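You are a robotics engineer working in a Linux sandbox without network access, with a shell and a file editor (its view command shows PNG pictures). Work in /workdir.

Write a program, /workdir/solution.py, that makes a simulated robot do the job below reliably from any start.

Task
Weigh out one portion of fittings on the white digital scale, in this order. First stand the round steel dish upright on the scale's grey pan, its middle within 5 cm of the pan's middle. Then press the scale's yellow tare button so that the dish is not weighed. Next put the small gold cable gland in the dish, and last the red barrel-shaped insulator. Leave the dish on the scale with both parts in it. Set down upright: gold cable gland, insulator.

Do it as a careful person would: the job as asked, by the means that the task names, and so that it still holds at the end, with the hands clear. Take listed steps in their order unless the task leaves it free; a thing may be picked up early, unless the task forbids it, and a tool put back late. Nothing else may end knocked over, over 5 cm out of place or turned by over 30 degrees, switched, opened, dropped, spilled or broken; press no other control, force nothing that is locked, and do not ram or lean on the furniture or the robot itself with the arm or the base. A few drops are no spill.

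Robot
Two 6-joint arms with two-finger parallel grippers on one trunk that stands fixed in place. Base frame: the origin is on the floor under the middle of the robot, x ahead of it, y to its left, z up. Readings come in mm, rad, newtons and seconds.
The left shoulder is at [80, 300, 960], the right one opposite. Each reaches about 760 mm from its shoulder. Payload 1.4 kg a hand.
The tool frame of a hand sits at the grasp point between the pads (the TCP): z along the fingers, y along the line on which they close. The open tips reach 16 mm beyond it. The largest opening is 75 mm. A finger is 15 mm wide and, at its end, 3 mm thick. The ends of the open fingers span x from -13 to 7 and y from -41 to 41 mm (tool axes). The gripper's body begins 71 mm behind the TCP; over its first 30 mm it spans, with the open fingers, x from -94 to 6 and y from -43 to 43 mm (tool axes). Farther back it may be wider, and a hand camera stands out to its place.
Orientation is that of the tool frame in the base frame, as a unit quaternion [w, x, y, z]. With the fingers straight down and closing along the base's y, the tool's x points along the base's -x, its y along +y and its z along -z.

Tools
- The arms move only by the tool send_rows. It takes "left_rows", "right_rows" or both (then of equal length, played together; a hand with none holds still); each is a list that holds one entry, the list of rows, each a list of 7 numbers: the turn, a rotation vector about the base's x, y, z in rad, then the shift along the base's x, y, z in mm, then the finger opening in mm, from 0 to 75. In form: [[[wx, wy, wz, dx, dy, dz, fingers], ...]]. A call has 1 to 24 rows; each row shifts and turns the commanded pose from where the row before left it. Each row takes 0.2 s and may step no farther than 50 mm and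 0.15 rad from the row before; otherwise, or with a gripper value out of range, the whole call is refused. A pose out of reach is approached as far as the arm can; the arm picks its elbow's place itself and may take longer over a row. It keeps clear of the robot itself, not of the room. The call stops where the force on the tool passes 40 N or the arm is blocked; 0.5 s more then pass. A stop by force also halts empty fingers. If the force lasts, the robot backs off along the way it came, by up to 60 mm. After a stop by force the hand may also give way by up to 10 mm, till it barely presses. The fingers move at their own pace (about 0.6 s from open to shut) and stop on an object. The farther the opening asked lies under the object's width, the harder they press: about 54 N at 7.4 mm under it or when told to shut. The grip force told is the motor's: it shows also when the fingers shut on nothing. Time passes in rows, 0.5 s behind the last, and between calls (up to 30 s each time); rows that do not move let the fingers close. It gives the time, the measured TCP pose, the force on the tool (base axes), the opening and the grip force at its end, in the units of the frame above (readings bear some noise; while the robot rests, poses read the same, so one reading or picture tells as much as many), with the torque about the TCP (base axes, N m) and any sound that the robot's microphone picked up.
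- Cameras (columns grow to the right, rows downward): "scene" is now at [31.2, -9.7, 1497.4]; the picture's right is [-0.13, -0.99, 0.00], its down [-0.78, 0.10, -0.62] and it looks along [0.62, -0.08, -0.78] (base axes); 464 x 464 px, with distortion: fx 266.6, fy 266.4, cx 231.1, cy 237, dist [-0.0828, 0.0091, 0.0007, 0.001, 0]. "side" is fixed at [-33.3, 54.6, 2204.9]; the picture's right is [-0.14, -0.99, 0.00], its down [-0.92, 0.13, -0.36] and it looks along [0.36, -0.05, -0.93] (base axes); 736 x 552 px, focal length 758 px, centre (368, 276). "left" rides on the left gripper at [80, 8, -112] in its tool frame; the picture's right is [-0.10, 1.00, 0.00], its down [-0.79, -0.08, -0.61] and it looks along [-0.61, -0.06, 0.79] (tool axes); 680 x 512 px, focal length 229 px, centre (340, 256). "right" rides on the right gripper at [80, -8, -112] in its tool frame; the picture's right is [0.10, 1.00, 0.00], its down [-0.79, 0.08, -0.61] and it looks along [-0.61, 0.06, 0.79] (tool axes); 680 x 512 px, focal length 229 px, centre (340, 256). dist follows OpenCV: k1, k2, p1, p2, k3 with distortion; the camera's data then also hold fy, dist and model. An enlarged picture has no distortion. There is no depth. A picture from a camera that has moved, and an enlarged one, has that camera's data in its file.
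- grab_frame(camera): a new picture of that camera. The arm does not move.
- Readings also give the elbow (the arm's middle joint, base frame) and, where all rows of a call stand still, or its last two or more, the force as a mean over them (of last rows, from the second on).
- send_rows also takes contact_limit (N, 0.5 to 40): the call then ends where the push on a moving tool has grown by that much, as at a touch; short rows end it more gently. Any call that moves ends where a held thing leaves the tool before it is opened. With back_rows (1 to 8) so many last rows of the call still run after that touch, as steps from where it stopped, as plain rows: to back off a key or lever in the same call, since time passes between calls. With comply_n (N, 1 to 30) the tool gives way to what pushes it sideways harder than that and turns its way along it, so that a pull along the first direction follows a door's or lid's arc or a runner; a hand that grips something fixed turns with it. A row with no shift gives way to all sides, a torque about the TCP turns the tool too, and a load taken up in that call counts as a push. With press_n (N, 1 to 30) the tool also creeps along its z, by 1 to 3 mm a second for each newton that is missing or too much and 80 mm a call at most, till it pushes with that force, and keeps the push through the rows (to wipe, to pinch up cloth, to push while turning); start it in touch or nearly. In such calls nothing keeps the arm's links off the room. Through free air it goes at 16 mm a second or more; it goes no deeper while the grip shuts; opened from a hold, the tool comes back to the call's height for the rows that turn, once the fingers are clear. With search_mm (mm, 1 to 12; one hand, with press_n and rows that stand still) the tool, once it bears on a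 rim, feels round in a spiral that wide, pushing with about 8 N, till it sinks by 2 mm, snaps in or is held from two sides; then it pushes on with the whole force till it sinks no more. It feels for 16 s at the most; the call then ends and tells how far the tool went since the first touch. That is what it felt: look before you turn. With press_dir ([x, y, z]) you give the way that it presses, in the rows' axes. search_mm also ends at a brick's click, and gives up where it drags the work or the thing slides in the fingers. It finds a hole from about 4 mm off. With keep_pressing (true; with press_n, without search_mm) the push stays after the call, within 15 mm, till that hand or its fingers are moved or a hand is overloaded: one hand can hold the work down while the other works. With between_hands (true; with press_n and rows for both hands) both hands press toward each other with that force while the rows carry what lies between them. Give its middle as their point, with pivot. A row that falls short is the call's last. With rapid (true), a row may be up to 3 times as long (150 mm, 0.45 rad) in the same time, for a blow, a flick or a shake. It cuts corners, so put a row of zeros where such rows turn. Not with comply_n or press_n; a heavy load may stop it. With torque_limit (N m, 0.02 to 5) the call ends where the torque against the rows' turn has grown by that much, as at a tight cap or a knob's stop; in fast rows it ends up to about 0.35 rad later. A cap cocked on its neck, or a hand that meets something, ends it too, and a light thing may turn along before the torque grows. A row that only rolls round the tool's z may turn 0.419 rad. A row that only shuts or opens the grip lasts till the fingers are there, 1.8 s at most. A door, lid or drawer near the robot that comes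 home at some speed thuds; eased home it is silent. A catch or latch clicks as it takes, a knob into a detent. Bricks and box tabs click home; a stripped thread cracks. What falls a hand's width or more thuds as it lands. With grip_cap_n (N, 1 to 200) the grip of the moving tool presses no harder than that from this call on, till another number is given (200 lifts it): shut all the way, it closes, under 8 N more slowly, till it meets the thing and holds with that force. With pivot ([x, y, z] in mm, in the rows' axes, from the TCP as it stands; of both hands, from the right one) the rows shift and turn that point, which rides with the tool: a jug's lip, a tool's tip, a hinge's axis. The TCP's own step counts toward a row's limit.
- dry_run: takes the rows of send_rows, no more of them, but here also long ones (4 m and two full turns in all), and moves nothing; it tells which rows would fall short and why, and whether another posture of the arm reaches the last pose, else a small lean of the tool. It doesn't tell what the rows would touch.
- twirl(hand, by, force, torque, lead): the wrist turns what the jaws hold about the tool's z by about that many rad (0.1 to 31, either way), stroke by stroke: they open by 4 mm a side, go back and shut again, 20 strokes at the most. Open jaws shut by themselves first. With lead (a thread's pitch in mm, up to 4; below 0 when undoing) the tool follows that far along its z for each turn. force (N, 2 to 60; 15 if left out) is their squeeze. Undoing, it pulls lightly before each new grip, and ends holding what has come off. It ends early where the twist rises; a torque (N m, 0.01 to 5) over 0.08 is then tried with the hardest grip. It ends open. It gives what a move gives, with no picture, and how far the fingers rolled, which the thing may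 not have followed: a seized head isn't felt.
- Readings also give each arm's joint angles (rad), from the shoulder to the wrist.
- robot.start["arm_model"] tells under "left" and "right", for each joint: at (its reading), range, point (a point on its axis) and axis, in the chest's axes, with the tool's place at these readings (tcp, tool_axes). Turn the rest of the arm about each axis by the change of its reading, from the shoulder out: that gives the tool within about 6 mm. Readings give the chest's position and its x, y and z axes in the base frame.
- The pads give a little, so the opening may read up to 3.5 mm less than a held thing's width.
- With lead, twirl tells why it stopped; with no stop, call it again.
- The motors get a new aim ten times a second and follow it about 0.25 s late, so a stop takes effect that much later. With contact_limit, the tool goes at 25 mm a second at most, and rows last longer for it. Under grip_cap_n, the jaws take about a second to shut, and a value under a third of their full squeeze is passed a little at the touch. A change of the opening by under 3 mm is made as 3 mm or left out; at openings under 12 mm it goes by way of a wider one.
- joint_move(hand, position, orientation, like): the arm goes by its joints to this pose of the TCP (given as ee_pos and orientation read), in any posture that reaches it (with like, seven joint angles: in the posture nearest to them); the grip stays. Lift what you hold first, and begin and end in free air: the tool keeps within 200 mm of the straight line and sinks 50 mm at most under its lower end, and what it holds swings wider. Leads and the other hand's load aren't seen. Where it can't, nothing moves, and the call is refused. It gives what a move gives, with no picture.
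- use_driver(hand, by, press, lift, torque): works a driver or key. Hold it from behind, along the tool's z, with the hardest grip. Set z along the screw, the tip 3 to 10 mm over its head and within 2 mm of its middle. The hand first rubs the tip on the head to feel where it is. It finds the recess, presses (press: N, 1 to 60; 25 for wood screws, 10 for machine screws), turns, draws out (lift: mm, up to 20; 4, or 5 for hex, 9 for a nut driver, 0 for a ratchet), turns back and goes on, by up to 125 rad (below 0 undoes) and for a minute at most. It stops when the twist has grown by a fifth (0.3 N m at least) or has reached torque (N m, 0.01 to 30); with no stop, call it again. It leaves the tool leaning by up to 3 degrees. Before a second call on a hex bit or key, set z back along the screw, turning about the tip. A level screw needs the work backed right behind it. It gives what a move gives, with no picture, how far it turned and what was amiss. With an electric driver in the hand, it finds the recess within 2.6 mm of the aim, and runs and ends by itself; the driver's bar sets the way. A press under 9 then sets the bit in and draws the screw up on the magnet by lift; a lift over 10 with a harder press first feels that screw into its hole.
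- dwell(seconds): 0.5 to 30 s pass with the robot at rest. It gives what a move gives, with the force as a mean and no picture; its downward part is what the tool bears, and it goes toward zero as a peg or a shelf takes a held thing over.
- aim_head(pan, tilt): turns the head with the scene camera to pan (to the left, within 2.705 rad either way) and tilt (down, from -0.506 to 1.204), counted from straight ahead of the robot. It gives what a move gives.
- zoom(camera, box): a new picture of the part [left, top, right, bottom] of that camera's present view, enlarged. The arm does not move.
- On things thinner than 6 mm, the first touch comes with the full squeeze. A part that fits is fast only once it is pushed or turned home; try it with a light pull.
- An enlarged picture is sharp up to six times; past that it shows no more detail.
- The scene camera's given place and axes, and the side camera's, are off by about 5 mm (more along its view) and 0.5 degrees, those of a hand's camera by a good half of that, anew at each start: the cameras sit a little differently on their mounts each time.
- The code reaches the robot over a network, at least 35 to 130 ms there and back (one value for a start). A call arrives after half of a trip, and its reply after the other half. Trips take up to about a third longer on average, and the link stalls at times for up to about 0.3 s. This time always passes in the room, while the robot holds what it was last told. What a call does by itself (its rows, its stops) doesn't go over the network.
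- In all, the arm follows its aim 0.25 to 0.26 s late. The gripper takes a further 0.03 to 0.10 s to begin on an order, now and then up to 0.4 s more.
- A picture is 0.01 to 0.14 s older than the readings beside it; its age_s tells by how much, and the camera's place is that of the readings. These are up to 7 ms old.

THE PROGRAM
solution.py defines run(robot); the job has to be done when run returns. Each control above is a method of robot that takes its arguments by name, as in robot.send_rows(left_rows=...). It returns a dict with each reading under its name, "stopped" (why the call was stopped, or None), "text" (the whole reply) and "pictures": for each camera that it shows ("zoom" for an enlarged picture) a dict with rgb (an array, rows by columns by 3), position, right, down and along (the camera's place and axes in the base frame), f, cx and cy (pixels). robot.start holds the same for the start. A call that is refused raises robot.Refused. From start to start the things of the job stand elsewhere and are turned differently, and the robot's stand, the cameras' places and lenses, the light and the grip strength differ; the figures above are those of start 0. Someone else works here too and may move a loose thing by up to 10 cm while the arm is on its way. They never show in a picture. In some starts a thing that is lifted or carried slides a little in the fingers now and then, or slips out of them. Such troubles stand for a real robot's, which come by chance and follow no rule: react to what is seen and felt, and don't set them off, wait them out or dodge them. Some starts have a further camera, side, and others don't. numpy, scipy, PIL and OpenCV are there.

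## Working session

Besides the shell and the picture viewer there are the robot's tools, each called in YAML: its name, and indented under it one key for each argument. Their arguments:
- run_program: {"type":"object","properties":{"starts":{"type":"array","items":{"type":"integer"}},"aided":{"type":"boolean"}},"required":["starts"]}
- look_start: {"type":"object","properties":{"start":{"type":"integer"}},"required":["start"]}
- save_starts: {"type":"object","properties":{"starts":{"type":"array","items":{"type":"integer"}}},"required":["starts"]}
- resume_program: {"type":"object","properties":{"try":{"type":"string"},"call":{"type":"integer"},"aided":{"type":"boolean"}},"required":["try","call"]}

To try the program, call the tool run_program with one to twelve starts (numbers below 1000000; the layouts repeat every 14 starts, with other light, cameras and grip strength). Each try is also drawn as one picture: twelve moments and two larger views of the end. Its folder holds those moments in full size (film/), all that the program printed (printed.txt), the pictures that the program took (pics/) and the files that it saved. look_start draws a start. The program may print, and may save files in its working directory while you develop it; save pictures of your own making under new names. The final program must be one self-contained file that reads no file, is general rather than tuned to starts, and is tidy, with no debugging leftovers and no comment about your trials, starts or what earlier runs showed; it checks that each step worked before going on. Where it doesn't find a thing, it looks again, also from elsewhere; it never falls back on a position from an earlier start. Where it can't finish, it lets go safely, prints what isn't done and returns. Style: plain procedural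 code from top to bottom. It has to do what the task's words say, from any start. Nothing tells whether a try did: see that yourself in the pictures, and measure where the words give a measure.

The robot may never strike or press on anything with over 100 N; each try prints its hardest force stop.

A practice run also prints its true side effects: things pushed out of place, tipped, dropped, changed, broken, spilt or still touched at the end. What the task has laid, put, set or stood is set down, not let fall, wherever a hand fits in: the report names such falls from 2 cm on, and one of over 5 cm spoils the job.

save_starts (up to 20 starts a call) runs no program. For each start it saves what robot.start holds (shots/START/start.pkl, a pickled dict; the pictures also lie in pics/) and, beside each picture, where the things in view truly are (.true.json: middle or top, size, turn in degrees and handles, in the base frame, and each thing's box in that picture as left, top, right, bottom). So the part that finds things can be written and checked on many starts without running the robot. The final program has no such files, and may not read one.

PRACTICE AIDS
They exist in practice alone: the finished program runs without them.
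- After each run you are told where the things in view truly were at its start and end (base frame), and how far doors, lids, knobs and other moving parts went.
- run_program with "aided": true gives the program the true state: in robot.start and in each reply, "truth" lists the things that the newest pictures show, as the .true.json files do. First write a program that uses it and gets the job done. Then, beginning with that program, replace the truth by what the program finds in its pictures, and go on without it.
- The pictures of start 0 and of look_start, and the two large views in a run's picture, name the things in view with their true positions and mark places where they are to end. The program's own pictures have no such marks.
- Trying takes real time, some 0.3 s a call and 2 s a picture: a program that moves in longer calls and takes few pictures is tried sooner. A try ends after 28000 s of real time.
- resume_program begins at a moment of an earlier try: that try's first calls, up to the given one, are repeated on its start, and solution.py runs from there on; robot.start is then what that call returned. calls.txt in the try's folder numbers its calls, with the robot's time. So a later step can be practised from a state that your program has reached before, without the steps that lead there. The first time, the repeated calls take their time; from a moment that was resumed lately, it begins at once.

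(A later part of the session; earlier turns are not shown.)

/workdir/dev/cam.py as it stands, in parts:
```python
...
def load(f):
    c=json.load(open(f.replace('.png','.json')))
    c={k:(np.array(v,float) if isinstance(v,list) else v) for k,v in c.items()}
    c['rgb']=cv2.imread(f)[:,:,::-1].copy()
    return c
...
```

run_program:
  starts: [0,1,2,3,4,6]
  aided: true

```text
start 0: the program ran to its end; ended at 645 s after 331 calls; force stops 0; side effects: insulator a tipped; gland gold tipped; gland gold on the floor; picture: runs/011_start0/film.png
truly, at the start (base frame, mm): steel parts dish middle [499.0, 116.0, 881.0], turned 106.0 degrees; counting scale pan top [599.0, -150.0, 957.0], turned -90.0 degrees; counting scale tare button middle [433.0, -175.0, 914.0], slid to -0.0 (shut 0.0, open 4.0); gold cable gland middle [347.0, -229.0, 877.0], turned -179.0 degrees; parts dish top [499.0, 116.0, 874.0], turned 106.0 degrees; busbar insulator middle [367.0, 83.0, 880.0], turned 150.0 degrees; article dial middle [429.0, -245.0, 892.0], turned to 0.0 degrees (shut 0.0, open 120.0); terminal block middle [415.0, -420.0, 885.0], turned -90.0 degrees; terminal block middle [415.0, -470.0, 885.0], turned -90.0 degrees; terminal block middle [415.0, -520.0, 885.0], turned -90.0 degrees; store counter second drawer middle [538.0, -375.0, 735.0], slid to 0.0 (shut 0.0, open 360.0); counting scale middle [589.0, -150.0, 908.0], turned -90.0 degrees; white-tab relay middle [379.0, -630.0, 888.0], turned -90.0 degrees; store counter first drawer middle [538.0, 575.0, 735.0], slid to 0.0 (shut 0.0, open 360.0); booking dial middle [735.0, 380.0, 898.0], turned to 0.0 degrees (shut 0.0, open 120.0); white-tab relay middle [379.0, -685.0, 888.0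], turned -90.0 degrees
truly, at the end (base frame, mm): steel parts dish middle [599.0, -146.0, 978.0], turned 90.0 degrees; counting scale pan top [599.0, -150.0, 957.0], turned -90.0 degrees; counting scale tare button middle [433.0, -175.0, 914.0], slid to -0.0 (shut 0.0, open 4.0); gold cable gland middle [742.0, -69.0, 14.0], turned 22.0 degrees; parts dish top [599.0, -146.0, 971.0], turned 90.0 degrees; busbar insulator middle [423.0, 278.0, 880.0], turned 22.0 degrees; terminal block middle [415.0, -420.0, 885.0], turned -90.0 degrees; terminal block middle [415.0, -370.0, 885.0], turned -90.0 degrees; terminal block middle [415.0, -470.0, 885.0], turned -90.0 degrees; terminal block middle [415.0, -520.0, 885.0], turned -90.0 degrees; article dial middle [429.0, -245.0, 892.0], turned to 0.0 degrees (shut 0.0, open 120.0); white-tab relay middle [379.0, -630.0, 888.0], turned -90.0 degrees; white-tab relay middle [379.0, -685.0, 888.0], turned -90.0 degrees; store counter second drawer middle [538.0, -375.0, 735.0], slid to 0.0 (shut 0.0, open 360.0); white-tab relay middle [379.0, -740.0, 888.0], turned -90.0 degrees; ticket printer print button middle [625.0, -550.0, 966.0], slid to -0.0 (shut 0.0, open 4.0)
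truly, parts that move: counting scale tare button slides from 0 (shut) to 4 (open) mm: -0 at the start, -0 to 4 on the way, -0 at the end; article dial turns from 0 (shut) to 120 (open) degrees: 0 at the start, 0 to 0 on the way, 0 at the end; store counter second drawer slides from 0 (shut) to 360 (open) mm: 0 at the start, 0 to 0 on the way, 0 at the end; store counter first drawer slides from 0 (shut) to 360 (open) mm: 0 at the start, 0 to 0 on the way, 0 at the end; booking dial turns from 0 (shut) to 120 (open) degrees: 0 at the start, 0 to 0 on the way, 0 at the end; ticket printer print button slides from 0 (shut) to 4 (open) mm: -0 at the start, -0 to -0 on the way, -0 at the end; terminal drawer slides from 0 (shut) to 208 (open) mm: 0 at the start, 0 to 0 on the way, 0 at the end; lug drawer slides from 0 (shut) to 208 (open) mm: 0 at the start, 0 to 0 on the way, 0 at the end
Trying again: let go on purpose.
Trying again: the gland is not where it was seen.
Trying again: the right hand is held up.
Trying again: the right hand is held up.
Trying again: the right hand is held up.
Trying again: the right hand is held up.
Trying again: the right hand is held up.
Trying again: the right hand is held up.
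Trying again: the right hand is held up.
Trying again: the right hand is held up.
Giving up: the gland is nowhere to be seen.
Not done: stand the gland in the dish; stand the insulator in the dish.

start 1: the program ran to its end; ended at 259 s after 180 calls; force stops 0; side effects: insulator a tipped; insulator a on the floor; insulator a was dropped, not set down; picture: runs/011_start1/film.png
truly, at the start (base frame, mm): steel parts dish middle [507.0, 110.0, 881.0], turned -62.0 degrees; counting scale pan top [685.0, -157.0, 957.0], turned -90.0 degrees; counting scale tare button middle [519.0, -182.0, 914.0], slid to -0.0 (shut 0.0, open 4.0); gold cable gland middle [474.0, -177.0, 877.0], turned -157.0 degrees; parts dish top [507.0, 110.0, 874.0], turned -62.0 degrees; busbar insulator middle [440.0, -107.0, 880.0], turned -157.0 degrees; article dial middle [515.0, -252.0, 892.0], turned to 0.0 degrees (shut 0.0, open 120.0); terminal block middle [465.0, -420.0, 885.0], turned -90.0 degrees; terminal block middle [465.0, -470.0, 885.0], turned -90.0 degrees; terminal block middle [465.0, -520.0, 885.0], turned -90.0 degrees; store counter second drawer middle [588.0, -425.0, 735.0], slid to 0.0 (shut 0.0, open 360.0); terminal block middle [465.0, -570.0, 885.0], turned -90.0 degrees; counting scale middle [675.0, -157.0, 908.0], turned -90.0 degrees; store counter first drawer middle [588.0, 525.0, 735.0], slid to 0.0 (shut 0.0, open 360.0); booking dial middle [785.0, 330.0, 898.0], turned to -0.0 degrees (shut 0.0, open 120.0); ticket printer print button middle [675.0, -600.0, 966.0], slid to -0.0 (shut 0.0, open 4.0)
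truly, at the end (base frame, mm): steel parts dish middle [653.0, -164.0, 978.0], turned -80.0 degrees; counting scale pan top [685.0, -157.0, 957.0], turned -90.0 degrees; counting scale tare button middle [519.0, -182.0, 914.0], slid to -0.0 (shut 0.0, open 4.0); gold cable gland middle [676.0, -188.0, 988.0], turned -166.0 degrees; parts dish top [653.0, -164.0, 971.0], turned -80.0 degrees; busbar insulator middle [295.0, 111.0, 18.0], turned -165.0 degrees; terminal block middle [465.0, -420.0, 885.0], turned -90.0 degrees; terminal block middle [465.0, -470.0, 885.0], turned -90.0 degrees; terminal block middle [465.0, -520.0, 885.0], turned -90.0 degrees; terminal block middle [465.0, -570.0, 885.0], turned -90.0 degrees; article dial middle [515.0, -252.0, 892.0], turned to 0.0 degrees (shut 0.0, open 120.0); white-tab relay middle [465.0, -637.0, 888.0], turned -90.0 degrees; white-tab relay middle [465.0, -692.0, 888.0], turned -90.0 degrees; white-tab relay middle [465.0, -747.0, 888.0], turned -90.0 degrees; ticket printer print button middle [675.0, -600.0, 966.0], slid to -0.0 (shut 0.0, open 4.0); store counter second drawer middle [588.0, -425.0, 735.0], slid to 0.0 (shut 0.0, open 360.0)
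truly, parts that move: counting scale tare button slides from 0 (shut) to 4 (open) mm: -0 at the start, -0 to 3.9 on the way, -0 at the end; article dial turns from 0 (shut) to 120 (open) degrees: 0 at the start, 0 to 0 on the way, 0 at the end; store counter second drawer slides from 0 (shut) to 360 (open) mm: 0 at the start, 0 to 0 on the way, 0 at the end; store counter first drawer slides from 0 (shut) to 360 (open) mm: 0 at the start, 0 to 0 on the way, 0 at the end; booking dial turns from 0 (shut) to 120 (open) degrees: -0 at the start, -0 to -0 on the way, -0 at the end; ticket printer print button slides from 0 (shut) to 4 (open) mm: -0 at the start, -0 to -0 on the way, -0 at the end; terminal drawer slides from 0 (shut) to 208 (open) mm: 0 at the start, 0 to 0 on the way, 0 at the end
Trying again: let go on purpose.
Giving up: the insulator is nowhere to be seen.
Not done: stand the insulator in the dish.

start 2: the program ran to its end; ended at 233 s after 156 calls; force stops 0; side effects: gland gold tipped; gland gold was dropped, not set down; gold cable gland was let fall 7 cm into its place; picture: runs/011_start2/film.png
truly, at the start (base frame, mm): steel parts dish middle [510.0, 449.0, 881.0], turned -37.0 degrees; counting scale pan top [683.0, 150.0, 957.0], turned -90.0 degrees; counting scale tare button middle [517.0, 125.0, 914.0], slid to -0.0 (shut 0.0, open 4.0); gold cable gland middle [397.0, 73.0, 877.0], turned -155.0 degrees; parts dish top [510.0, 449.0, 874.0], turned -37.0 degrees; busbar insulator middle [464.0, 224.0, 880.0], turned 146.0 degrees; terminal block middle [415.0, -220.0, 885.0], turned -90.0 degrees; white-tab relay middle [463.0, -330.0, 888.0], turned -90.0 degrees; terminal block middle [415.0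, -170.0, 885.0], turned -90.0 degrees; white-tab relay middle [463.0, -385.0, 888.0], turned -90.0 degrees; white-tab relay middle [463.0, -440.0, 888.0], turned -90.0 degrees; terminal block middle [415.0, -120.0, 885.0], turned -90.0 degrees; terminal block middle [415.0, -70.0, 885.0], turned -90.0 degrees; ticket printer print button middle [625.0, -250.0, 966.0], slid to -0.0 (shut 0.0, open 4.0); ticket printer middle [665.0, -250.0, 910.0], turned -90.0 degrees; store counter second drawer middle [538.0, -75.0, 735.0], slid to 0.0 (shut 0.0, open 360.0)
truly, at the end (base frame, mm): steel parts dish middle [653.0, 159.0, 978.0], turned -85.0 degrees; counting scale pan top [683.0, 150.0, 957.0], turned -90.0 degrees; counting scale tare button middle [517.0, 125.0, 914.0], slid to -0.0 (shut 0.0, open 4.0); gold cable gland middle [644.0, 163.0, 985.0], turned -166.0 degrees; parts dish top [653.0, 159.0, 971.0], turned -85.0 degrees; busbar insulator middle [464.0, 224.0, 880.0], turned 146.0 degrees; white-tab relay middle [463.0, -385.0, 888.0], turned -90.0 degrees; white-tab relay middle [463.0, -440.0, 888.0], turned -90.0 degrees; white-tab relay middle [463.0, -330.0, 888.0], turned -90.0 degrees; terminal block middle [415.0, -220.0, 885.0], turned -90.0 degrees; terminal block middle [415.0, -170.0, 885.0], turned -90.0 degrees; terminal block middle [415.0, -120.0, 885.0], turned -90.0 degrees; ticket printer print button middle [625.0, -250.0, 966.0], slid to -0.0 (shut 0.0, open 4.0); terminal block middle [415.0, -70.0, 885.0], turned -90.0 degrees; lug drawer middle [-23.0, -583.0, 864.0], slid to 0.0 (shut 0.0, open 208.0); ticket printer middle [665.0, -250.0, 910.0], turned -90.0 degrees
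truly, parts that move: counting scale tare button slides from 0 (shut) to 4 (open) mm: -0 at the start, -0 to 3.9 on the way, -0 at the end; ticket printer print button slides from 0 (shut) to 4 (open) mm: -0 at the start, -0 to -0 on the way, -0 at the end; store counter second drawer slides from 0 (shut) to 360 (open) mm: 0 at the start, 0 to 0 on the way, 0 at the end; lug drawer slides from 0 (shut) to 208 (open) mm: 0 at the start, 0 to 0 on the way, 0 at the end; article dial turns from 0 (shut) to 120 (open) degrees: 0 at the start, 0 to 0 on the way, 0 at the end; booking dial turns from 0 (shut) to 120 (open) degrees: -0 at the start, -0 to -0 on the way, -0 at the end; terminal drawer slides from 0 (shut) to 208 (open) mm: 0 at the start, 0 to 0 on the way, 0 at the end; sensor drawer slides from 0 (shut) to 208 (open) mm: 0 at the start, 0 to 0 on the way, 0 at the end
Trying again: let go on purpose.
Giving up: the gland is nowhere to be seen.
Not done: stand the gland in the dish; stand the insulator in the dish.

start 3: the program ran to its end; ended at 599 s after 341 calls; force stops 0; side effects: none; picture: runs/011_start3/film.png
truly, at the start (base frame, mm): steel parts dish middle [585.0, 225.0, 881.0], turned -132.0 degrees; counting scale pan top [685.0, -49.0, 957.0], turned -90.0 degrees; counting scale tare button middle [519.0, -74.0, 914.0], slid to -0.0 (shut 0.0, open 4.0); gold cable gland middle [451.0, -95.0, 877.0], turned -132.0 degrees; parts dish top [585.0, 225.0, 874.0], turned -132.0 degrees; busbar insulator middle [448.0, 12.0, 880.0], turned 149.0 degrees; terminal block middle [465.0, -320.0, 885.0], turned -90.0 degrees; terminal block middle [465.0, -370.0, 885.0], turned -90.0 degrees; terminal block middle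 [465.0, -420.0, 885.0], turned -90.0 degrees; terminal block middle [465.0, -470.0, 885.0], turned -90.0 degrees; article dial middle [515.0, -144.0, 892.0], turned to 0.0 degrees (shut 0.0, open 120.0); white-tab relay middle [465.0, -529.0, 888.0], turned -90.0 degrees; store counter second drawer middle [588.0, -325.0, 735.0], slid to 0.0 (shut 0.0, open 360.0); white-tab relay middle [465.0, -584.0, 888.0], turned -90.0 degrees; ticket printer print button middle [675.0, -500.0, 966.0], slid to -0.0 (shut 0.0, open 4.0); ticket printer middle [715.0, -500.0, 910.0], turned -90.0 degrees
truly, at the end (base frame, mm): steel parts dish middle [652.0, -50.0, 978.0], turned -169.0 degrees; counting scale pan top [685.0, -49.0, 957.0], turned -90.0 degrees; counting scale tare button middle [519.0, -74.0, 914.0], slid to -0.0 (shut 0.0, open 4.0); gold cable gland middle [654.0, -17.0, 988.0], turned -152.0 degrees; parts dish top [652.0, -50.0, 971.0], turned -169.0 degrees; busbar insulator middle [643.0, -62.0, 991.0], turned 150.0 degrees; terminal block middle [465.0, -420.0, 885.0], turned -90.0 degrees; terminal block middle [465.0, -370.0, 885.0], turned -90.0 degrees; terminal block middle [465.0, -470.0, 885.0], turned -90.0 degrees; terminal block middle [465.0, -320.0, 885.0], turned -90.0 degrees; white-tab relay middle [465.0, -529.0, 888.0], turned -90.0 degrees; white-tab relay middle [465.0, -584.0, 888.0], turned -90.0 degrees; white-tab relay middle [465.0, -639.0, 888.0], turned -90.0 degrees; article dial middle [515.0, -144.0, 892.0], turned to 0.0 degrees (shut 0.0, open 120.0); ticket printer print button middle [675.0, -500.0, 966.0], slid to -0.0 (shut 0.0, open 4.0); ticket printer middle [715.0, -500.0, 910.0], turned -90.0 degrees
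truly, parts that move: counting scale tare button slides from 0 (shut) to 4 (open) mm: -0 at the start, -0 to 3.6 on the way, -0 at the end; article dial turns from 0 (shut) to 120 (open) degrees: 0 at the start, 0 to 0 on the way, 0 at the end; store counter second drawer slides from 0 (shut) to 360 (open) mm: 0 at the start, 0 to 0 on the way, 0 at the end; ticket printer print button slides from 0 (shut) to 4 (open) mm: -0 at the start, -0 to -0 on the way, -0 at the end; booking dial turns from 0 (shut) to 120 (open) degrees: 0 at the start, 0 to 0 on the way, 0 at the end
Trying again: let go on purpose.
Trying again: the insulator is not where it was seen.
Trying again: the insulator is not where it was seen.
Trying again: the insulator is not where it was seen.
Trying again: the right hand was stopped: stopped in row 7 (right hand): the held thing left the tool; the commanded pose is now the measured one.
The job is done.

start 4: the program ran to its end; ended at 323 s after 207 calls; force stops 0; side effects: none; picture: runs/011_start4/film.png
truly, at the start (base frame, mm): steel parts dish middle [572.0, 157.0, 881.0], turned 157.0 degrees; counting scale pan top [635.0, -192.0, 957.0], turned -90.0 degrees; counting scale tare button middle [469.0, -217.0, 914.0], slid to -0.0 (shut 0.0, open 4.0); gold cable gland middle [347.0, -192.0, 877.0], turned -178.0 degrees; parts dish top [572.0, 157.0, 874.0], turned 157.0 degrees; busbar insulator middle [434.0, -161.0, 880.0], turned 105.0 degrees; terminal block middle [415.0, -370.0, 885.0], turned -90.0 degrees; article dial middle [465.0, -287.0, 892.0], turned to 0.0 degrees (shut 0.0, open 120.0); terminal block middle [415.0, -420.0, 885.0], turned -90.0 degrees; terminal block middle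 [415.0, -470.0, 885.0], turned -90.0 degrees; terminal block middle [415.0, -520.0, 885.0], turned -90.0 degrees; store counter second drawer middle [538.0, -375.0, 735.0], slid to 0.0 (shut 0.0, open 360.0); counting scale middle [625.0, -192.0, 908.0], turned -90.0 degrees; store counter first drawer middle [538.0, 575.0, 735.0], slid to 0.0 (shut 0.0, open 360.0); booking dial middle [735.0, 380.0, 898.0], turned to -0.0 degrees (shut 0.0, open 120.0); white-tab relay middle [415.0, -672.0, 888.0], turned -90.0 degrees
truly, at the end (base frame, mm): steel parts dish middle [645.0, -183.0, 978.0], turned 119.0 degrees; counting scale pan top [635.0, -192.0, 957.0], turned -90.0 degrees; counting scale tare button middle [469.0, -217.0, 914.0], slid to -0.0 (shut 0.0, open 4.0); gold cable gland middle [657.0, -157.0, 988.0], turned 13.0 degrees; parts dish top [645.0, -183.0, 971.0], turned 119.0 degrees; busbar insulator middle [640.0, -201.0, 991.0], turned 84.0 degrees; terminal block middle [415.0, -420.0, 885.0], turned -90.0 degrees; terminal block middle [415.0, -370.0, 885.0], turned -90.0 degrees; terminal block middle [415.0, -470.0, 885.0], turned -90.0 degrees; terminal block middle [415.0, -520.0, 885.0], turned -90.0 degrees; article dial middle [465.0, -287.0, 892.0], turned to 0.0 degrees (shut 0.0, open 120.0); white-tab relay middle [415.0, -672.0, 888.0], turned -90.0 degrees; ticket printer print button middle [625.0, -550.0, 966.0], slid to -0.0 (shut 0.0, open 4.0); white-tab relay middle [415.0, -727.0, 888.0], turned -90.0 degrees; store counter second drawer middle [538.0, -375.0, 735.0], slid to 0.0 (shut 0.0, open 360.0); ticket printer middle [665.0, -550.0, 910.0], turned -90.0 degrees
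truly, parts that move: counting scale tare button slides from 0 (shut) to 4 (open) mm: -0 at the start, -0 to 4 on the way, -0 at the end; article dial turns from 0 (shut) to 120 (open) degrees: 0 at the start, 0 to 0 on the way, 0 at the end; store counter second drawer slides from 0 (shut) to 360 (open) mm: 0 at the start, 0 to 0 on the way, 0 at the end; store counter first drawer slides from 0 (shut) to 360 (open) mm: 0 at the start, 0 to 0 on the way, 0 at the end; booking dial turns from 0 (shut) to 120 (open) degrees: -0 at the start, -0 to -0 on the way, -0 at the end; ticket printer print button slides from 0 (shut) to 4 (open) mm: -0 at the start, -0 to -0 on the way, -0 at the end
Trying again: let go on purpose.
The job is done.

start 6: the program ran to its end; ended at 320 s after 207 calls; force stops 0; side effects: none; picture: runs/011_start6/film.png
truly, at the start (base frame, mm): steel parts dish middle [637.0, 77.0, 881.0], turned 179.0 degrees; counting scale pan top [622.0, -200.0, 957.0], turned -90.0 degrees; counting scale tare button middle [456.0, -225.0, 914.0], slid to -0.0 (shut 0.0, open 4.0); gold cable gland middle [350.0, -119.0, 877.0], turned -33.0 degrees; parts dish top [637.0, 77.0, 874.0], turned 179.0 degrees; busbar insulator middle [368.0, -37.0, 880.0], turned 98.0 degrees; terminal block middle [365.0, -420.0, 885.0], turned -90.0 degrees; article dial middle [452.0, -295.0, 892.0], turned to 0.0 degrees (shut 0.0, open 120.0); terminal block middle [365.0, -470.0, 885.0], turned -90.0 degrees; terminal block middle [365.0, -520.0, 885.0], turned -90.0 degrees; store counter second drawer middle [488.0, -425.0, 735.0], slid to 0.0 (shut 0.0, open 360.0); terminal block middle [365.0, -570.0, 885.0], turned -90.0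 degrees; store counter first drawer middle [488.0, 525.0, 735.0], slid to 0.0 (shut 0.0, open 360.0); booking dial middle [685.0, 330.0, 898.0], turned to 0.0 degrees (shut 0.0, open 120.0); counting scale middle [612.0, -200.0, 908.0], turned -90.0 degrees; white-tab relay middle [402.0, -680.0, 888.0], turned -90.0 degrees
truly, at the end (base frame, mm): steel parts dish middle [628.0, -197.0, 978.0], turned 160.0 degrees; counting scale pan top [622.0, -200.0, 957.0], turned -90.0 degrees; counting scale tare button middle [456.0, -225.0, 914.0], slid to -0.0 (shut 0.0, open 4.0); gold cable gland middle [662.0, -208.0, 988.0], turned -113.0 degrees; parts dish top [628.0, -197.0, 971.0], turned 160.0 degrees; busbar insulator middle [609.0, -197.0, 991.0], turned 156.0 degrees; terminal block middle [365.0, -420.0, 885.0], turned -90.0 degrees; terminal block middle [365.0, -470.0, 885.0], turned -90.0 degrees; terminal block middle [365.0, -520.0, 885.0], turned -90.0 degrees; terminal block middle [365.0, -570.0, 885.0], turned -90.0 degrees; article dial middle [452.0, -295.0, 892.0], turned to 0.0 degrees (shut 0.0, open 120.0); white-tab relay middle [402.0, -680.0, 888.0], turned -90.0 degrees; ticket printer print button middle [575.0, -600.0, 966.0], slid to -0.0 (shut 0.0, open 4.0); store counter second drawer middle [488.0, -425.0, 735.0], slid to 0.0 (shut 0.0, open 360.0); white-tab relay middle [402.0, -735.0, 888.0], turned -90.0 degrees; ticket printer middle [615.0, -600.0, 910.0], turned -90.0 degrees
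truly, parts that move: counting scale tare button slides from 0 (shut) to 4 (open) mm: -0 at the start, -0 to 3.6 on the way, -0 at the end; article dial turns from 0 (shut) to 120 (open) degrees: 0 at the start, 0 to 0 on the way, 0 at the end; store counter second drawer slides from 0 (shut) to 360 (open) mm: 0 at the start, 0 to 0 on the way, 0 at the end; store counter first drawer slides from 0 (shut) to 360 (open) mm: 0 at the start, 0 to 0 on the way, 0 at the end; booking dial turns from 0 (shut) to 120 (open) degrees: 0 at the start, 0 to 0 on the way, 0 at the end; ticket printer print button slides from 0 (shut) to 4 (open) mm: -0 at the start, -0 to -0 on the way, -0 at the end; ticket roll cover turns from 0 (shut) to 95 (open) degrees: -0 at the start, -0 to -0 on the way, -0 at the end
Trying again: the insulator is not where it was seen.
Trying again: let go on purpose.
Trying again: the right hand is held up.
The job is done.
```

```bash
cd /workdir; cat > dev/story.sh <<'E'
f=runs/$1/log.txt
awk -v from="${2:-on purpose}" '$0~from{on=1} on' $f | grep "@@\|< things\|< plan_part\|< follow_part\|^! " | sed -E 's/from tcp.*//; s/yaw [-0-9.]+ //; s/dish: \[[^]]*\] \[[^]]*\] err \[[^]]*\]//; s/ +/ /g; s/way: \[[^]]*\], //; s/gold cable //; s/busbar //; s/, name: [a-z]+//' | cut -c1-210 | head -${3:-60}
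E
bash dev/story.sh 011_start0 "on purpose" 52; grep -B6 -m1 "on purpose" runs/011_start0/log.txt | grep @@ | cut -c1-150
```

```text
! move_part Trouble('let go on purpose')
< things gland: [379.2 46.1 872. ] [-0.1 1. 0. ] err [ 0.5 2.2 -2. ] insulator: [373.4 84. 880. ] [0. 0. 1.] err [-0.2 2. 0. ]
 < plan_part {cost: 71.32, hand: left, opening: 52.00, offset: [-4.3 32.5 6.3], rotation: R(hd -82 tilt 51), foot: [420. 210. 860.], put_rotation: R(hd -90 tilt 39), into_dish: False}
 < follow_part (0.23, [383.7 38.9 855.9])
! move_part Trouble('the gland is not where it was seen')
< things gland: [379.2 46.1 872. ] [-0.1 1. 0. ] err [ 0.5 2.2 -2. ] insulator: [373.4 84. 880. ] [0. 0. 1.] err [-0.3 2. 0. ]
 < plan_part {cost: 71.32, hand: left, opening: 52.00, offset: [-4.3 32.5 6.3], rotation: R(hd -82 tilt 51), foot: [420. 210. 860.], put_rotation: R(hd -90 tilt 39), into_dish: False}
 < follow_part (0.22, [382.6 38.4 856.6])
 < follow_part (0.19, [359.6 28.9 872.2])
 @@ gland [375.7 43.9 873. ] tilt 90 moved [-3. 0. -1.] 
 @@ gland [382.7 44.9 872. ] tilt 90 moved [ 7. 1. -1.] 
 @@ insulator [379.7 82.9 880. ] tilt 0 moved [6. 1. 0.] 
 @@ insulator [378.7 83.9 918. ] tilt 0 moved [-1. 1. 38.] 
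 @@ insulator [ 407.6 176. 1041. ] tilt 80 moved [ 29. 92. 123.] 
 @@ insulator [ 424.5 214. 1073. ] tilt 91 moved [17. 38. 32.] 
 @@ insulator [429.5 216. 947. ] tilt 90 moved [ 5. 2. -126.] 
 @@ insulator [428.5 216. 929. ] tilt 90 moved [ -1. 0. -18.] 
 @@ insulator [427.5 216. 922. ] tilt 90 moved [-1. 0. -7.] 
 @@ insulator [427.5 218. 912. ] tilt 89 moved [ 0. 2. -10.] 
 @@ insulator [429.4 277. 880. ] tilt 180 moved [ 2. 59. -32.] 
< things gland: [381.5 46.2 872. ] [-0.1 1. 0. ] err [-1.2 1.3 0. ] insulator: [429.6 280.4 880. ] [-0. -0. -1.] err [0.2 3.4 0. ]
 < plan_part {cost: 71.23, hand: left, opening: 52.00, offset: [-4.3 32.5 6.3], rotation: R(hd -82 tilt 51), foot: [381.5 46.2 860. ], put_rotation: R(hd 36 tilt 39), into_dish: False}
 < follow_part (0.60, [380. 29.6 870.3])
 < follow_part (0.63, [378.8 29.9 869. ])
 @@ gland [380.7 44.9 911. ] tilt 90 moved [-2. 1. 39.] 
 @@ gland [ 378.7 45.9 1026. ] tilt 9 moved [ -2. 1. 115.] 
 @@ gland [ 380.7 44.9 1035. ] tilt 3 moved [ 2. -1. 9.] 
 @@ gland [380.7 42.9 900. ] tilt 2 moved [ 0. -2. -135.] 
 @@ gland [380.7 43.9 882. ] tilt 1 moved [ 0. 1. -18.] 
 @@ gland [380.7 44.9 878. ] tilt 1 moved [ 0. 1. -4.] 
< things gland: [381.8 46.5 877.5] [0. 0. 1.] err [0.1 1.5 0.5] insulator: [429.6 280.4 880. ] [-0. -0. -1.] err [0.2 3.4 0. ]
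 < plan_part {cost: 33.87, hand: right, opening: 52.00, offset: [ 0. 0. 25.], rotation: R(hd 48 tilt 48), foot: [ 638.4 -157.3 971. ], put_rotation: R(hd 12 tilt 48), into_dish: True}
 < plan_part {cost: 45.87, hand: right, opening: 40.00, offset: [ 0. 0. 25.], rotation: R(hd 48 tilt 48), foot: [ 638.4 -157.3 971. ], put_rotation: R(hd 12 tilt 48), into_dish: True}
 < follow_part (0.88, [380.2 47.9 859.7])
! move_part Trouble('the right hand is held up')
 @@ gland [376.7 45.9 877. ] tilt 0 moved [-5. 1. 0.] 
< things gland: [376.1 47.8 877.5] [0. 0. 1.] err [-0.7 1.9 0.5] insulator: [429.6 280.4 880. ] [-0. -0. -1.] err [0.2 3.4 0. ]
 < plan_part {cost: 33.87, hand: right, opening: 52.00, offset: [ 0. 0. 25.], rotation: R(hd 48 tilt 48), foot: [ 638.4 -157.3 971. ], put_rotation: R(hd 12 tilt 48), into_dish: True}
 < plan_part {cost: 45.87, hand: right, opening: 40.00, offset: [ 0. 0. 25.], rotation: R(hd 48 tilt 48), foot: [ 638.4 -157.3 971. ], put_rotation: R(hd 12 tilt 48), into_dish: True}
 @@ gland [374.7 46.9 877. ] tilt 0 moved [-2. 1. 0.] 
 < follow_part (0.87, [373.6 49.9 859.3])
! move_part Trouble('the right hand is held up')
 @@ gland [366.7 47.9 877. ] tilt 0 moved [-8. 1. 0.] 
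< things gland: [366.8 49.4 877.5] [0. 0. 1.] err [0.1 1.5 0.5] insulator: [429.6 280.4 880. ] [-0. -0. -1.] err [0.2 3.5 0. ]
 < plan_part {cost: 33.87, hand: right, opening: 52.00, offset: [ 0. 0. 25.], rotation: R(hd 54 tilt 48), foot: [ 638.4 -157.3 971. ], put_rotation: R(hd 12 tilt 48), into_dish: True}
 < plan_part {cost: 45.87, hand: right, opening: 40.00, offset: [ 0. 0. 25.], rotation: R(hd 54 tilt 48), foot: [ 638.4 -157.3 971. ], put_rotation: R(hd 12 tilt 48), into_dish: True}
 < follow_part (0.89, [365.9 50. 859.6])
! move_part Trouble('the right hand is held up')
 @@ gland [364.7 47.9 877. ] tilt 0 moved [-2. 0. 0.] 
< things gland: [364.1 49.8 877.5] [0. 0. 1.] err [-0.6 1.9 0.5] insulator: [429.6 280.5 880. ] [-0. -0. -1.] err [0.2 3.5 0. ]
 < plan_part {cost: 33.88, hand: right, opening: 52.00, offset: [ 0. 0. 25.], rotation: R(hd 54 tilt 48), foot: [ 638.4 -157.3 971. ], put_rotation: R(hd 12 tilt 48), into_dish: True}
 < plan_part {cost: 45.88, hand: right, opening: 40.00, offset: [ 0. 0. 25.], rotation: R(hd 54 tilt 48), foot: [ 638.4 -157.3 971. ], put_rotation: R(hd 12 tilt 48), into_dish: True}
    @@ gold cable gland [ 384.  -199.1  988. ] tilt 90 yaw -138.0 moved [5. 1. 9.] from tcp [ 0.7  9.5 14.1]
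    @@ gold cable gland [381.7  33.9 877. ] tilt 63 yaw -99.0 moved [  -2.  233. -111.] from tcp [  -7.1  241.8 -101.3]
    @@ gold cable gland [378.7  43.9 874. ] tilt 90 yaw -175.0 moved [-3. 10. -3.] from tcp [ -12.8  246.8 -115.7]
```

```bash
cd /workdir; n=$(grep -n -m1 "take Trouble('the right hand is held up" runs/011_start0/log.txt | cut -d: -f1); sed -n "$((n-24)),$((n+8))p" runs/011_start0/log.txt | cut -c1-230; echo; n=$(grep -n -m1 "Trouble('the right hand is held up" runs/011_start6/log.txt | cut -d: -f1); sed -n "$((n-16)),$((n+2))p" runs/011_start6/log.txt | cut -c1-230; bash dev/story.sh 011_start6 "on purpose" 8
```

```text
> steps_left
< steps_left (gland, insulator)
> park left
> park right
  #201 t345.4 r 10 true [ 282.9 -398.5  991. ] lag [-11.7  14.9 -77.4] [10.2 -4.1  1.2] F [-1.5, -0.2, -3.5] gap 60.3 0.2   
> steps_left
< steps_left (gland, insulator)
> move_part gland
  > plan_part gland
  < plan_part {cost: 33.87, name: gland, hand: right, opening: 52.00, offset: [ 0.  0. 25.], rotation: R(hd 48 tilt 48), way: [0. 0. 1.], foot: [ 638.4 -157.3  971. ], put_rotation: R(hd 12 tilt 48), into_dish: True}
  > plan_part gland
  < plan_part {cost: 45.87, name: gland, hand: right, opening: 40.00, offset: [ 0.  0. 25.], rotation: R(hd 48 tilt 48), way: [0. 0. 1.], foot: [ 638.4 -157.3  971. ], put_rotation: R(hd 12 tilt 48), into_dish: True}
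  > take
    > calibrate right
    #202 t352.9 r 24 true [ 407.7 -183.5  975. ] lag [  27.5 -229.3   31.5] [ 11.8  10.5 -30.1] F [-7.2, -1.4, -3.0] gap 52.4 0.0   
    #203 t357.7 r 21 true [375.2  63.4 881.3] lag [ -7.3  16.2 -61.9] [8.  7.2 1.5] F [0.1, 1.4, 2.9] gap 52.4 0.1   
    > sighted right gland
      #205 pic {'camera': 'right'}
      > learn_from_panel right
      < views 7 model [-3.1 -3.   0.8] [ 8.3 -3.2 -4.5] last [-3.5 -1.3  1.6] [ 8.5 -5.3 -4.4]
      > follow_part gland
      < follow_part (0.88, [380.2  47.9 859.7])
    < sighted [380.2  47.9 859.7]
    #206 t360.6 r 5 true [382.3  70.2 878.4] lag [  1.5  21.5 -34.4] [10.2  4.3  1.4] F [-4.7, -6.4, 15.8] gap 52.0 0.0   
  !  take Trouble('the right hand is held up')
!  move_part Trouble('the right hand is held up')
> park left
> park right
  @@ gold cable gland [376.7  45.9 877. ] tilt 0 yaw -172.0 moved [-5.  1.  0.] from tcp [ -5.6 -24.3  -1.4]
  #207 t366.0 r 24 true [ 429.7 -166.5  984.3] lag [129.6 248.  -82.7] [16.8 -5.6 44.1] F [5.5, 2.5, 1.2] gap 52.4 0.0   
  #208 t370.8 r 21 true [ 286.1 -401.2  996.7] lag [ -8.5  12.2 -71.7] [ 9.4 -4.8  1. ] F [2.0, 0.6, 0.1] gap 52.4 0.1   
> survey
  #209 pic {'camera': 'scene', 'box': [243, 158, 320, 235]}

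    > sighted right insulator
      #155 pic {'camera': 'right'}
      > learn_from_panel right
      < views 5 model [-0.4 -1.   2.1] [-0.9 -0.4  6.2] last [-2.3 -1.8  0.4] [-3.  -7.6  5. ]
      > follow_part insulator
      < follow_part (0.90, [426.9  47.  877.7])
    < sighted [426.9  47.  877.7]
    #156 t240.9 r 3 true [405.7  64.3 892. ] lag [ 3.7 -1.3  7.2] [ 0.2 -0.7  0.2] F [1.8, 2.8, 1.5] gap 53.7 0.0   
    #157 t241.9 r 2 true [405.7  64.7 885.2] lag [ 4.8 -0.2 10.4] [ 0.5 -1.1  0.2] F [1.2, 4.5, 3.4] gap 53.7 0.1   
    #158 t242.7 r 1 true [406.2  64.2 885.1] lag [ 6.4  0.5 13.6] [ 0.4 -1.9  0.2] F [3.2, 7.7, 3.4] gap 53.7 0.1   
    #159 t243.5 r 1 true [405.8  64.4 884.9] lag [ 7.7  1.3 16.5] [ 0.1 -2.8  0.4] F [-1.0, -1.0, 2.7] gap 53.4 0.0   
    #160 t244.3 r 1 true [405.8  64.1 884.8] lag [ 9.   1.8 19.3] [ 0.1 -3.9  0.5] F [3.4, 6.4, 5.0] gap 53.4 0.1   
    #161 t245.1 r 1 true [404.8  64.2 883.9] lag [ 9.3  2.5 21.2] [-0.1 -4.6  0.8] F [-1.0, -4.9, 2.9] gap 53.4 0.1   
    #162 t245.9 r 1 true [406.   63.7 884.1] lag [10.6  2.6 23.4] [ 0.3 -4.5  0.7] F [-1.9, -4.1, 4.0] gap 53.4 0.0   
    #163 t246.7 r 1 true [405.5  64.2 884.1] lag [11.4  3.2 25.6] [ 0.7 -4.3  0.8] F [-1.4, -2.7, 4.6] gap 53.4 0.1   
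    #164 t247.5 r 1 true [405.1  64.5 883.9] lag [11.9  4.2 27.6] [ 0.8 -4.3  0.9] F [-2.5, -3.9, 5.4] gap 53.4 0.2   
  !  take Trouble('the right hand is held up')
!  move_part Trouble('the right hand is held up')
> park left
! move_part Trouble('let go on purpose')
< things gland: [ 669.8 -218.1 988.5] [0. 0. 1.] err [ 3.9 -0.9 0.5] insulator: [416.2 61.4 878. ] [-0.8 0.6 0. ] err [0.4 1.9 0. ]
 < plan_part {cost: 51.70, hand: right, opening: 54.00, offset: [-22.3 16.5 4.2], rotation: R(hd -28 tilt 33), foot: [ 615.5 -206.7 971. ], put_rotation: R(hd 0 tilt 57), into_dish: True}
 < follow_part (0.95, [428.4 45.2 877.7])
 < follow_part (0.90, [426.9 47. 877.7])
! move_part Trouble('the right hand is held up')
 @@ insulator [413.8 56.5 878. ] tilt 90 moved [-2. -3. 0.] 
< things gland: [ 669.8 -218. 988.5] [0. 0. 1.] err [ 3.9 -0.8 0.5] insulator: [413.1 58.7 878. ] [-0.8 0.6 0. ] err [-0.6 2.2 0. ]
```

```bash
cd /workdir; n=$(grep -n -m1 "on purpose" runs/011_start0/log.txt | cut -d: -f1); sed -n "$((n-12)),$((n+6))p" runs/011_start0/log.txt | cut -c1-330; export OMP_NUM_THREADS=1; python3 - <<'E'
import pickle,glob,collections,re
M=pickle.load(open('runs/011_start0/moves.pkl','rb'))
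print([k for k in M[-1]['now']])
C=collections.Counter()
for r in sorted(glob.glob('runs/0[01]*')):
    try: M=pickle.load(open(r+'/moves.pkl','rb'))
    except Exception: continue
    for m in M:
        for k,v in m['now'].items():
            if not k.startswith(('left_','right_','chest','head','time')) and v is not None or 'joints allow' in k or 'short' in k: C[(re.sub(r'[\d.]+','#',k)[:100],re.sub(r'[-\d.]+','#',str(v))[:260])]+=1
for k,v in C.most_common(12): print(v,k)
E
```

```text
    @@ gold cable gland [ 351.  -229.1  920. ] tilt 0 yaw -174.0 moved [-2.  1. 42.] from tcp [-1.7  1.1 37. ]
    #90 t122.0 r 7 true [ 351.1 -229.8  926.4] lag [-3.3 -0.  -4.7] [-0.2  1.  -0. ] F [0.1, -0.7, -3.7] gap 23.2 54.1   
  > set_down
    @@ gold cable gland [ 366.  -229.1  911. ] tilt 0 yaw -174.0 moved [15.  0. -9.] from tcp [ 15.    0.8 -15.4]
    #91 t123.2 r 3 true [ 366.4 -229.5  916.5] lag [-6.4 -0.5 -1. ] [-0.3  0.7 -0.1] F [-3.4, -0.1, -1.0] gap 23.2 54.0   
    @@ gold cable gland [ 379.  -200.1  979. ] tilt 85 yaw 107.0 moved [13. 29. 68.] from tcp [12.6 29.5 62.5]
    #92 t128.7 r 24 true [ 383.3 -208.6  973.9] lag [15.8 26.5 63.8] [ 10.9 -37.6   3. ] F [-4.1, 7.3, 22.0] gap 23.2 53.4   
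    @@ gold cable gland [ 384.  -199.1  988. ] tilt 90 yaw -138.0 moved [5. 1. 9.] from tcp [ 0.7  9.5 14.1]
    #93 t132.1 r 22 true [ 388.8 -207.9  978.3] lag [21.9 25.8 69.1] [ 17.5 -39.1  -4.9] F [-6.0, 10.1, 24.4] gap 23.2 54.3   ['right hand out of reach, approached as far as the arm can: row 14 (row 14: joint 4 at its end (1 is at the shoulder); short by 3.0 mm and 0.087 rad)']
    @@ gold cable gland [381.7  33.9 877. ] tilt 63 yaw -99.0 moved [  -2.  233. -111.] from tcp [  -7.1  241.8 -101.3]
    #94 t133.7 r 4 true [ 391.5 -202.8  989.7] lag [24.4 30.7 80.8] [ 18.1 -40.7  -4.9] F [-9.3, 13.4, 29.6] gap 57.4 0.0   ['heard: thud']
    @@ gold cable gland [378.7  43.9 874. ] tilt 90 yaw -175.0 moved [-3. 10. -3.] from tcp [ -12.8  246.8 -115.7]
  !  set_down Trouble('let go on purpose')
!  move_part Trouble('let go on purpose')
> park left
> park right
  #96 t138.6 r 24 true [ 374.3 -215.7  970.2] lag [ 79.1 194.9 -92.6] [72.   5.6 61.4] F [-0.8, 1.2, 2.2] gap 60.3 0.1   ['right hand out of reach, approached as far as the arm can: row 11 (row 11: joint 4 at its end (1 is at the shoulder); short by 5.0 mm and 0.122 rad)']
  #97 t139.4 r 24 true [ 374.  -214.3  966. ] lag [ 78.7 196.2 -96.7] [71.2  2.6 63. ] F [-0.8, 0.1, -0.3] gap 60.3 0.1   ['right hand out of reach, approached as far as the arm can: row 1 (row 1: joint 4 at its end (1 is at the shoulder); short by 2.0 mm and 0.07 rad)']
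  #98 t144.6 r 23 true [ 284.  -399.1  994.2] lag [-10.6  14.4 -74.3] [10.  -3.7  1.6] F [1.3, -1.5, 2.8] gap 60.3 0.2   
['stopped', 'time_s', 'left_ee_pos', 'left_orientation', 'left_wrist_force', 'left_wrist_torque', 'left_finger_gap', 'left_gripper_force', 'left_joint angles', 'left_elbow', 'right_ee_pos', 'right_orientation', 'right_wrist_force', 'right_wrist_torque', 'right_finger_gap', 'right_gripper_force', 'right_joint angles', 'right_elbow', "right joints allow a turn about the tool's z of", 'chest position', 'chest axes', 'head pan, tilt']
2235 ("right joints allow a turn about the tool's z of", '[#, #]')
550 ("left joints allow a turn about the tool's z of", '[#, #]')
29 ('heard', 'click')
7 ('right hand out of reach, approached as far as the arm can', 'row # (row #: joint # at its end (# is at the shoulder); short by # mm and # rad)')
4 ('right hand out of reach, approached as far as the arm can', 'row # (row #: the arm is stretched; short by # mm and # rad)')
4 ('stopped', 'stopped in row # (right hand): the held thing left the tool; the commanded pose is now the measured one')
4 ('stopped in row # (right hand)', 'the held thing left the tool; the commanded pose is now the measured one')
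3 ('heard', 'thud, thud, thud')
3 ('heard', 'thud')
2 ('heard', 'thud, thud')
1 ('right hand out of reach, approached as far as the arm can', 'row # (row #: joint #, # at its end (# is at the shoulder); short by # mm and # rad)')
```

```bash
cd /workdir; grep -n "out of reach" runs/*/log.txt | grep -v 011_start0 | sed -E 's/F \[.*\] gap/gap/; s/, approached as far as the arm can//' | cut -c1-300; echo; bash dev/story.sh 011_start2 "on purpose" 8;  bash dev/story.sh 011_start3 "on purpose" 70
```

```text
runs/007_start12/log.txt:192:    #116 t155.1 r 3 true [ 648.7  -33.7 1012.7] lag [-8.1 -4.   7.6] [ 0.3 -0.   0.2] gap 26.4 54.8   ['right hand out of reach: row 3 (row 3: the arm is stretched; short by 10.0 mm and 0.0 rad)']
runs/007_start12/log.txt:193:    #117 t155.8 r 1 true [ 648.7  -33.7 1012.8] lag [-13.9  -6.5  14.2] [ 0.7 -0.7  0.3] gap 26.4 54.7   ['right hand out of reach: row 1 (row 1: the arm is stretched; short by 8.0 mm and 0.017 rad)']
runs/007_start12/log.txt:195:    #118 t156.7 r 1 true [ 649.2  -33.4 1007.1] lag [-19.3  -8.9  15.2] [ 0.9 -1.   0.4] gap 26.4 55.1   ['right hand out of reach: row 1 (row 1: the arm is stretched; short by 8.0 mm and 0.017 rad)']
runs/007_start12/log.txt:196:    #119 t157.4 r 1 true [ 649.2  -33.7 1007.8] lag [-24.7 -11.4  16.9] [ 1.2 -1.2  0.5] gap 26.4 54.7   ['right hand out of reach: row 1 (row 1: the arm is stretched; short by 6.0 mm and 0.0 rad)']
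runs/007_start12/log.txt:232:    #131 t175.4 r 14 true [ 227.8 -440.4 1168.1] lag [-54.7 -18.6 105.7] [ -0.1 -23.3  30. ] gap 52.2 0.1   ['right hand out of reach: row 3 (row 3: joint 4 at its end (1 is at the shoulder); short by 9.0 mm and 0.017 rad)']
runs/010_start0/log.txt:232:    #91 t130.7 r 24 true [ 356.1 -225.6 1046.8] lag [-0.2  5.4 -6.9] [  27.1 -102.4   -4.2] gap 23.6 54.1   ['right hand out of reach: row 1 (row 1: joint 4 at its end (1 is at the shoulder); short by 2.0 mm and 0.122 rad)']
runs/010_start0/log.txt:242:  #95 t137.2 r 24 true [ 357.4 -222.9 1048.8] lag [ 60.1 187.  -13.9] [ 42.2 -24.6  81.1] gap 59.5 0.1   ['right hand out of reach: row 3 (row 3: joint 4 at its end (1 is at the shoulder); short by 2.0 mm and 0.07 rad)']
runs/010_start0/log.txt:243:  #96 t138.0 r 24 true [ 357.6 -220.7 1048.7] lag [ 60.4 188.9 -14.1] [ 39.8 -28.7  82.7] gap 59.5 0.0   ['right hand out of reach: row 1 (row 1: joint 4, 5 at its end (1 is at the shoulder); short by 2.0 mm and 0.07 rad)']
runs/011_start4/log.txt:237:    #95 t134.7 r 21 true [ 388.8 -203.6  942.6] lag [ 2.6  3.1 -5.7] [  3.6 -14.2   0.2] gap 26.0 51.0   ['right hand out of reach: row 16 (row 16: joint 4 at its end (1 is at the shoulder); short by 2.0 mm and 0.07 rad)']

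! move_part Trouble('let go on purpose')
< things insulator: [469.8 229.2 880. ] [0. 0. 1.] err [-0.2 0.4 0. ]
< things insulator: [469.6 229.1 880. ] [0. 0. 1.] err [-0.4 0.2 0. ]
! move_part Trouble('let go on purpose')
< things gland: [657.5 -18. 988.5] [0. 0. 1.] err [1.7 1. 0.5] insulator: [643. -51.5 989. ] [0.7 0.7 0. ] err [3.4 0.5 0. ]
 < plan_part {cost: 85.86, hand: right, opening: 66.00, offset: [7.7 7.7 2.9], rotation: R(hd 45 tilt 54), foot: [465. 145. 880.1], put_rotation: R(hd 90 tilt 51), into_dish: False}
 < follow_part (0.91, [626.6 -64. 988.2])
 < follow_part (0.32, [627.3 -63.9 990.6])
! move_part Trouble('the insulator is not where it was seen')
< things gland: [657.6 -18.2 988.5] [0. 0. 1.] err [1.8 0.9 0.5] insulator: [643.5 -51.5 989. ] [0.7 0.7 0. ] err [3.9 0.4 0. ]
 < plan_part {cost: 86.03, hand: right, opening: 66.00, offset: [7.7 7.7 2.9], rotation: R(hd 45 tilt 54), foot: [465. 145. 880.1], put_rotation: R(hd 90 tilt 51), into_dish: False}
 < follow_part (0.92, [626.7 -63.5 988.1])
 < follow_part (0.39, [627.8 -63.8 990.5])
 @@ insulator [641.6 -51. 989. ] tilt 90 moved [2. 1. 0.] 
 @@ insulator [ 628.6 -55.9 1040. ] tilt 90 moved [-13. -5. 51.] 
 @@ insulator [ 418.4 100.2 1044. ] tilt 94 moved [-211. 155. 4.] 
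 @@ insulator [ 415.4 101.2 1043. ] tilt 94 moved [-3. 1. -1.] 
 @@ insulator [466.8 158.9 908. ] tilt 93 moved [ 51. 58. -135.] 
 @@ insulator [469.8 161.9 890. ] tilt 93 moved [ 3. 3. -18.] 
 @@ insulator [469.8 161.9 888. ] tilt 93 moved [ 0. 0. -2.] 
 @@ insulator [466.8 159.9 879. ] tilt 93 moved [-3. -2. -9.] 
 @@ insulator [466.8 159.9 879. ] tilt 93 moved [-1. -2. 0.] 
 @@ insulator [466.8 159.9 878. ] tilt 90 moved [ 0. 0. -1.] 
< things gland: [657. -18.5 988.5] [0. 0. 1.] err [1.2 0.6 0.5] insulator: [466.2 161.3 878. ] [-0. -1. 0.] err [-0.5 1.4 0. ]
 < plan_part {cost: 63.37, hand: left, opening: 66.00, offset: [ -0. -25.8 4.9], rotation: R(hd 90 tilt 9), foot: [636.2 -63.5 974.7], put_rotation: R(hd -12 tilt 69), into_dish: True}
 < plan_part {cost: 60.43, hand: left, opening: 54.00, offset: [ -0.5 -26.8 4.6], rotation: R(hd 75 tilt 22), foot: [640.3 -64.4 971. ], put_rotation: R(hd -12 tilt 69), into_dish: True}
 @@ insulator [463.7 151. 878. ] tilt 90 moved [-3. -9. 0.] 
 @@ insulator [444.4 89.1 878. ] tilt 90 moved [-19. -62. 0.] 
 < follow_part (-0.46, [460.2 151.7 884.1])
! move_part Trouble('the insulator is not where it was seen')
< things gland: [657.7 -18.5 988.5] [0. 0. 1.] err [1.9 0.6 0.5] insulator: [443.6 90. 878. ] [-0.1 -1. 0. ] err [-0.8 1. 0. ]
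 < plan_part {cost: 68.43, hand: left, opening: 66.00, offset: [ -3.3 -25.3 5. ], rotation: R(hd 82 tilt 6), foot: [635.6 -64.1 975.7], put_rotation: R(hd -12 tilt 69), into_dish: True}
 < plan_part {cost: 63.49, hand: left, opening: 54.00, offset: [ -4. -26.3 4.7], rotation: R(hd 65 tilt 19), foot: [639.7 -64.9 971.9], put_rotation: R(hd -12 tilt 69), into_dish: True}
 < follow_part (0.92, [442.6 113.3 877.3])
 < follow_part (0.91, [442.4 112.6 877.5])
 @@ insulator [444.4 89.1 924. ] tilt 90 moved [ 1. 0. 46.] 
 @@ insulator [ 601.6 -47.8 1074. ] tilt 176 moved [ 158. -136. 150.] 
 @@ insulator [ 640.6 -65. 1021. ] tilt 177 moved [ 39. -17. -53.] 
 @@ insulator [ 644.5 -67. 1000. ] tilt 177 moved [ 4. -2. -21.] 
 @@ insulator [644.5 -67. 992. ] tilt 178 moved [ 0. 0. -8.] 
 @@ insulator [642.5 -66. 992. ] tilt 177 moved [-2. 1. 0.] 
 @@ insulator [643.5 -66. 992. ] tilt 177 moved [ 2. -1. 0.] 
 @@ insulator [642.5 -66. 991. ] tilt 180 moved [ 0. 0. -1.] 
< things gland: [657.1 -18.5 988.5] [0. 0. 1.] err [1.3 0.5 0.5] insulator: [644.2 -66.3 991. ] [-0. -0. -1.] err [ 1.7 -0.4 0. ]
 < plan_part {cost: 88.12, hand: right, opening: 66.00, offset: [ -3.6 -2.1 -12.3], rotation: R(hd 30 tilt 57), foot: [ 450. -185. 878.], put_rotation: R(hd 90 tilt 33), into_dish: False}
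 < follow_part (0.91, [ 641.9 -63.9 1010. ])
 < follow_part (0.32, [ 642. -61.6 1017.7])
! move_part Trouble('the insulator is not where it was seen')
< things gland: [657.1 -18.5 988.5] [0. 0. 1.] err [1.3 0.5 0.5] insulator: [644.4 -66.3 991. ] [-0. -0. -1.] err [ 1.8 -0.3 0. ]
 < plan_part {cost: 87.86, hand: right, opening: 66.00, offset: [ -3.6 -2.1 -12.3], rotation: R(hd 30 tilt 57), foot: [ 450. -185. 878.], put_rotation: R(hd 90 tilt 33), into_dish: False}
 < follow_part (0.91, [ 642. -63.9 1010. ])
 < follow_part (0.32, [ 641.9 -61.1 1017.6])
 @@ insulator [641.6 -64. 991. ] tilt 180 moved [-1. 2. 0.] 
 @@ insulator [639.6 -61. 991. ] tilt 180 moved [-2. 3. 0.] 
! move_part Trouble('the right hand was stopped: stopped in row 7 (right hand): the held thing left the tool; the commanded pose is now the measured one')
< things gland: [657.3 -18.5 988.5] [0. 0. 1.] err [1.5 0.6 0.5] insulator: [641.7 -61.3 991. ] [-0. -0. -1.] err [ 2.1 -0.3 0. ]
 < plan_part {cost: 87.35, hand: right, opening: 66.00, offset: [ -3.8 -2.2 -12.5], rotation: R(hd 30 tilt 60), foot: [ 450. -185. 878.], put_rotation: R(hd 90 tilt 30), into_dish: False}
 < follow_part (0.89, [ 639.5 -58.9 1010. ])
 < follow_part (0.21, [ 640.1 -57.4 1020.4])
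 @@ insulator [638.6 -59. 991. ] tilt 179 moved [-1. 2. 0.] 
 @@ insulator [ 638.6 -59. 1042. ] tilt 179 moved [ 0. 0. 51.] 
 @@ insulator [ 479.1 -150.1 1046. ] tilt 96 moved [-159. -92. 4.] 
 @@ insulator [ 450. -164. 1045.] tilt 89 moved [-29. -14. -1.] 
 @@ insulator [ 452. -164. 909.] tilt 90 moved [ 2. 0. -136.] 
 @@ insulator [ 449. -165. 892.] tilt 90 moved [ -3. -1. -17.] 
 @@ insulator [ 450. -166. 885.] tilt 90 moved [ 1. -1. -7.] 
 @@ insulator [ 450. -166. 881.] tilt 90 moved [ 0. 0. -4.] 
 @@ insulator [ 456. -166. 879.] tilt 90 moved [ 6. 0. -2.] 
 @@ insulator [ 452. -166. 878.] tilt 90 moved [-4. 0. -1.] 
< things gland: [657.7 -18.5 988.5] [0. 0. 1.] err [1.9 0.6 0.5] insulator: [ 451.4 -167.7 878. ] [0. 1. 0.] err [-0.7 -1.7 0. ]
 < plan_part {cost: 52.39, hand: right, opening: 66.00, offset: [ 0. 26.3 4.8], rotation: R(hd -90 tilt 15), foot: [638.6 -64.4 972.9], put_rotation: R(hd 0 tilt 69), into_dish: True}
 < plan_part {cost: 56.39, hand: right, opening: 54.00, offset: [-0.5 27. 4.5], rotation: R(hd -77 tilt 25), foot: [652.2 -71. 971. ], put_rotation: R(hd -6 tilt 66), into_dish: True}
 < follow_part (0.91, [ 449.8 -188.6 877.8])
```

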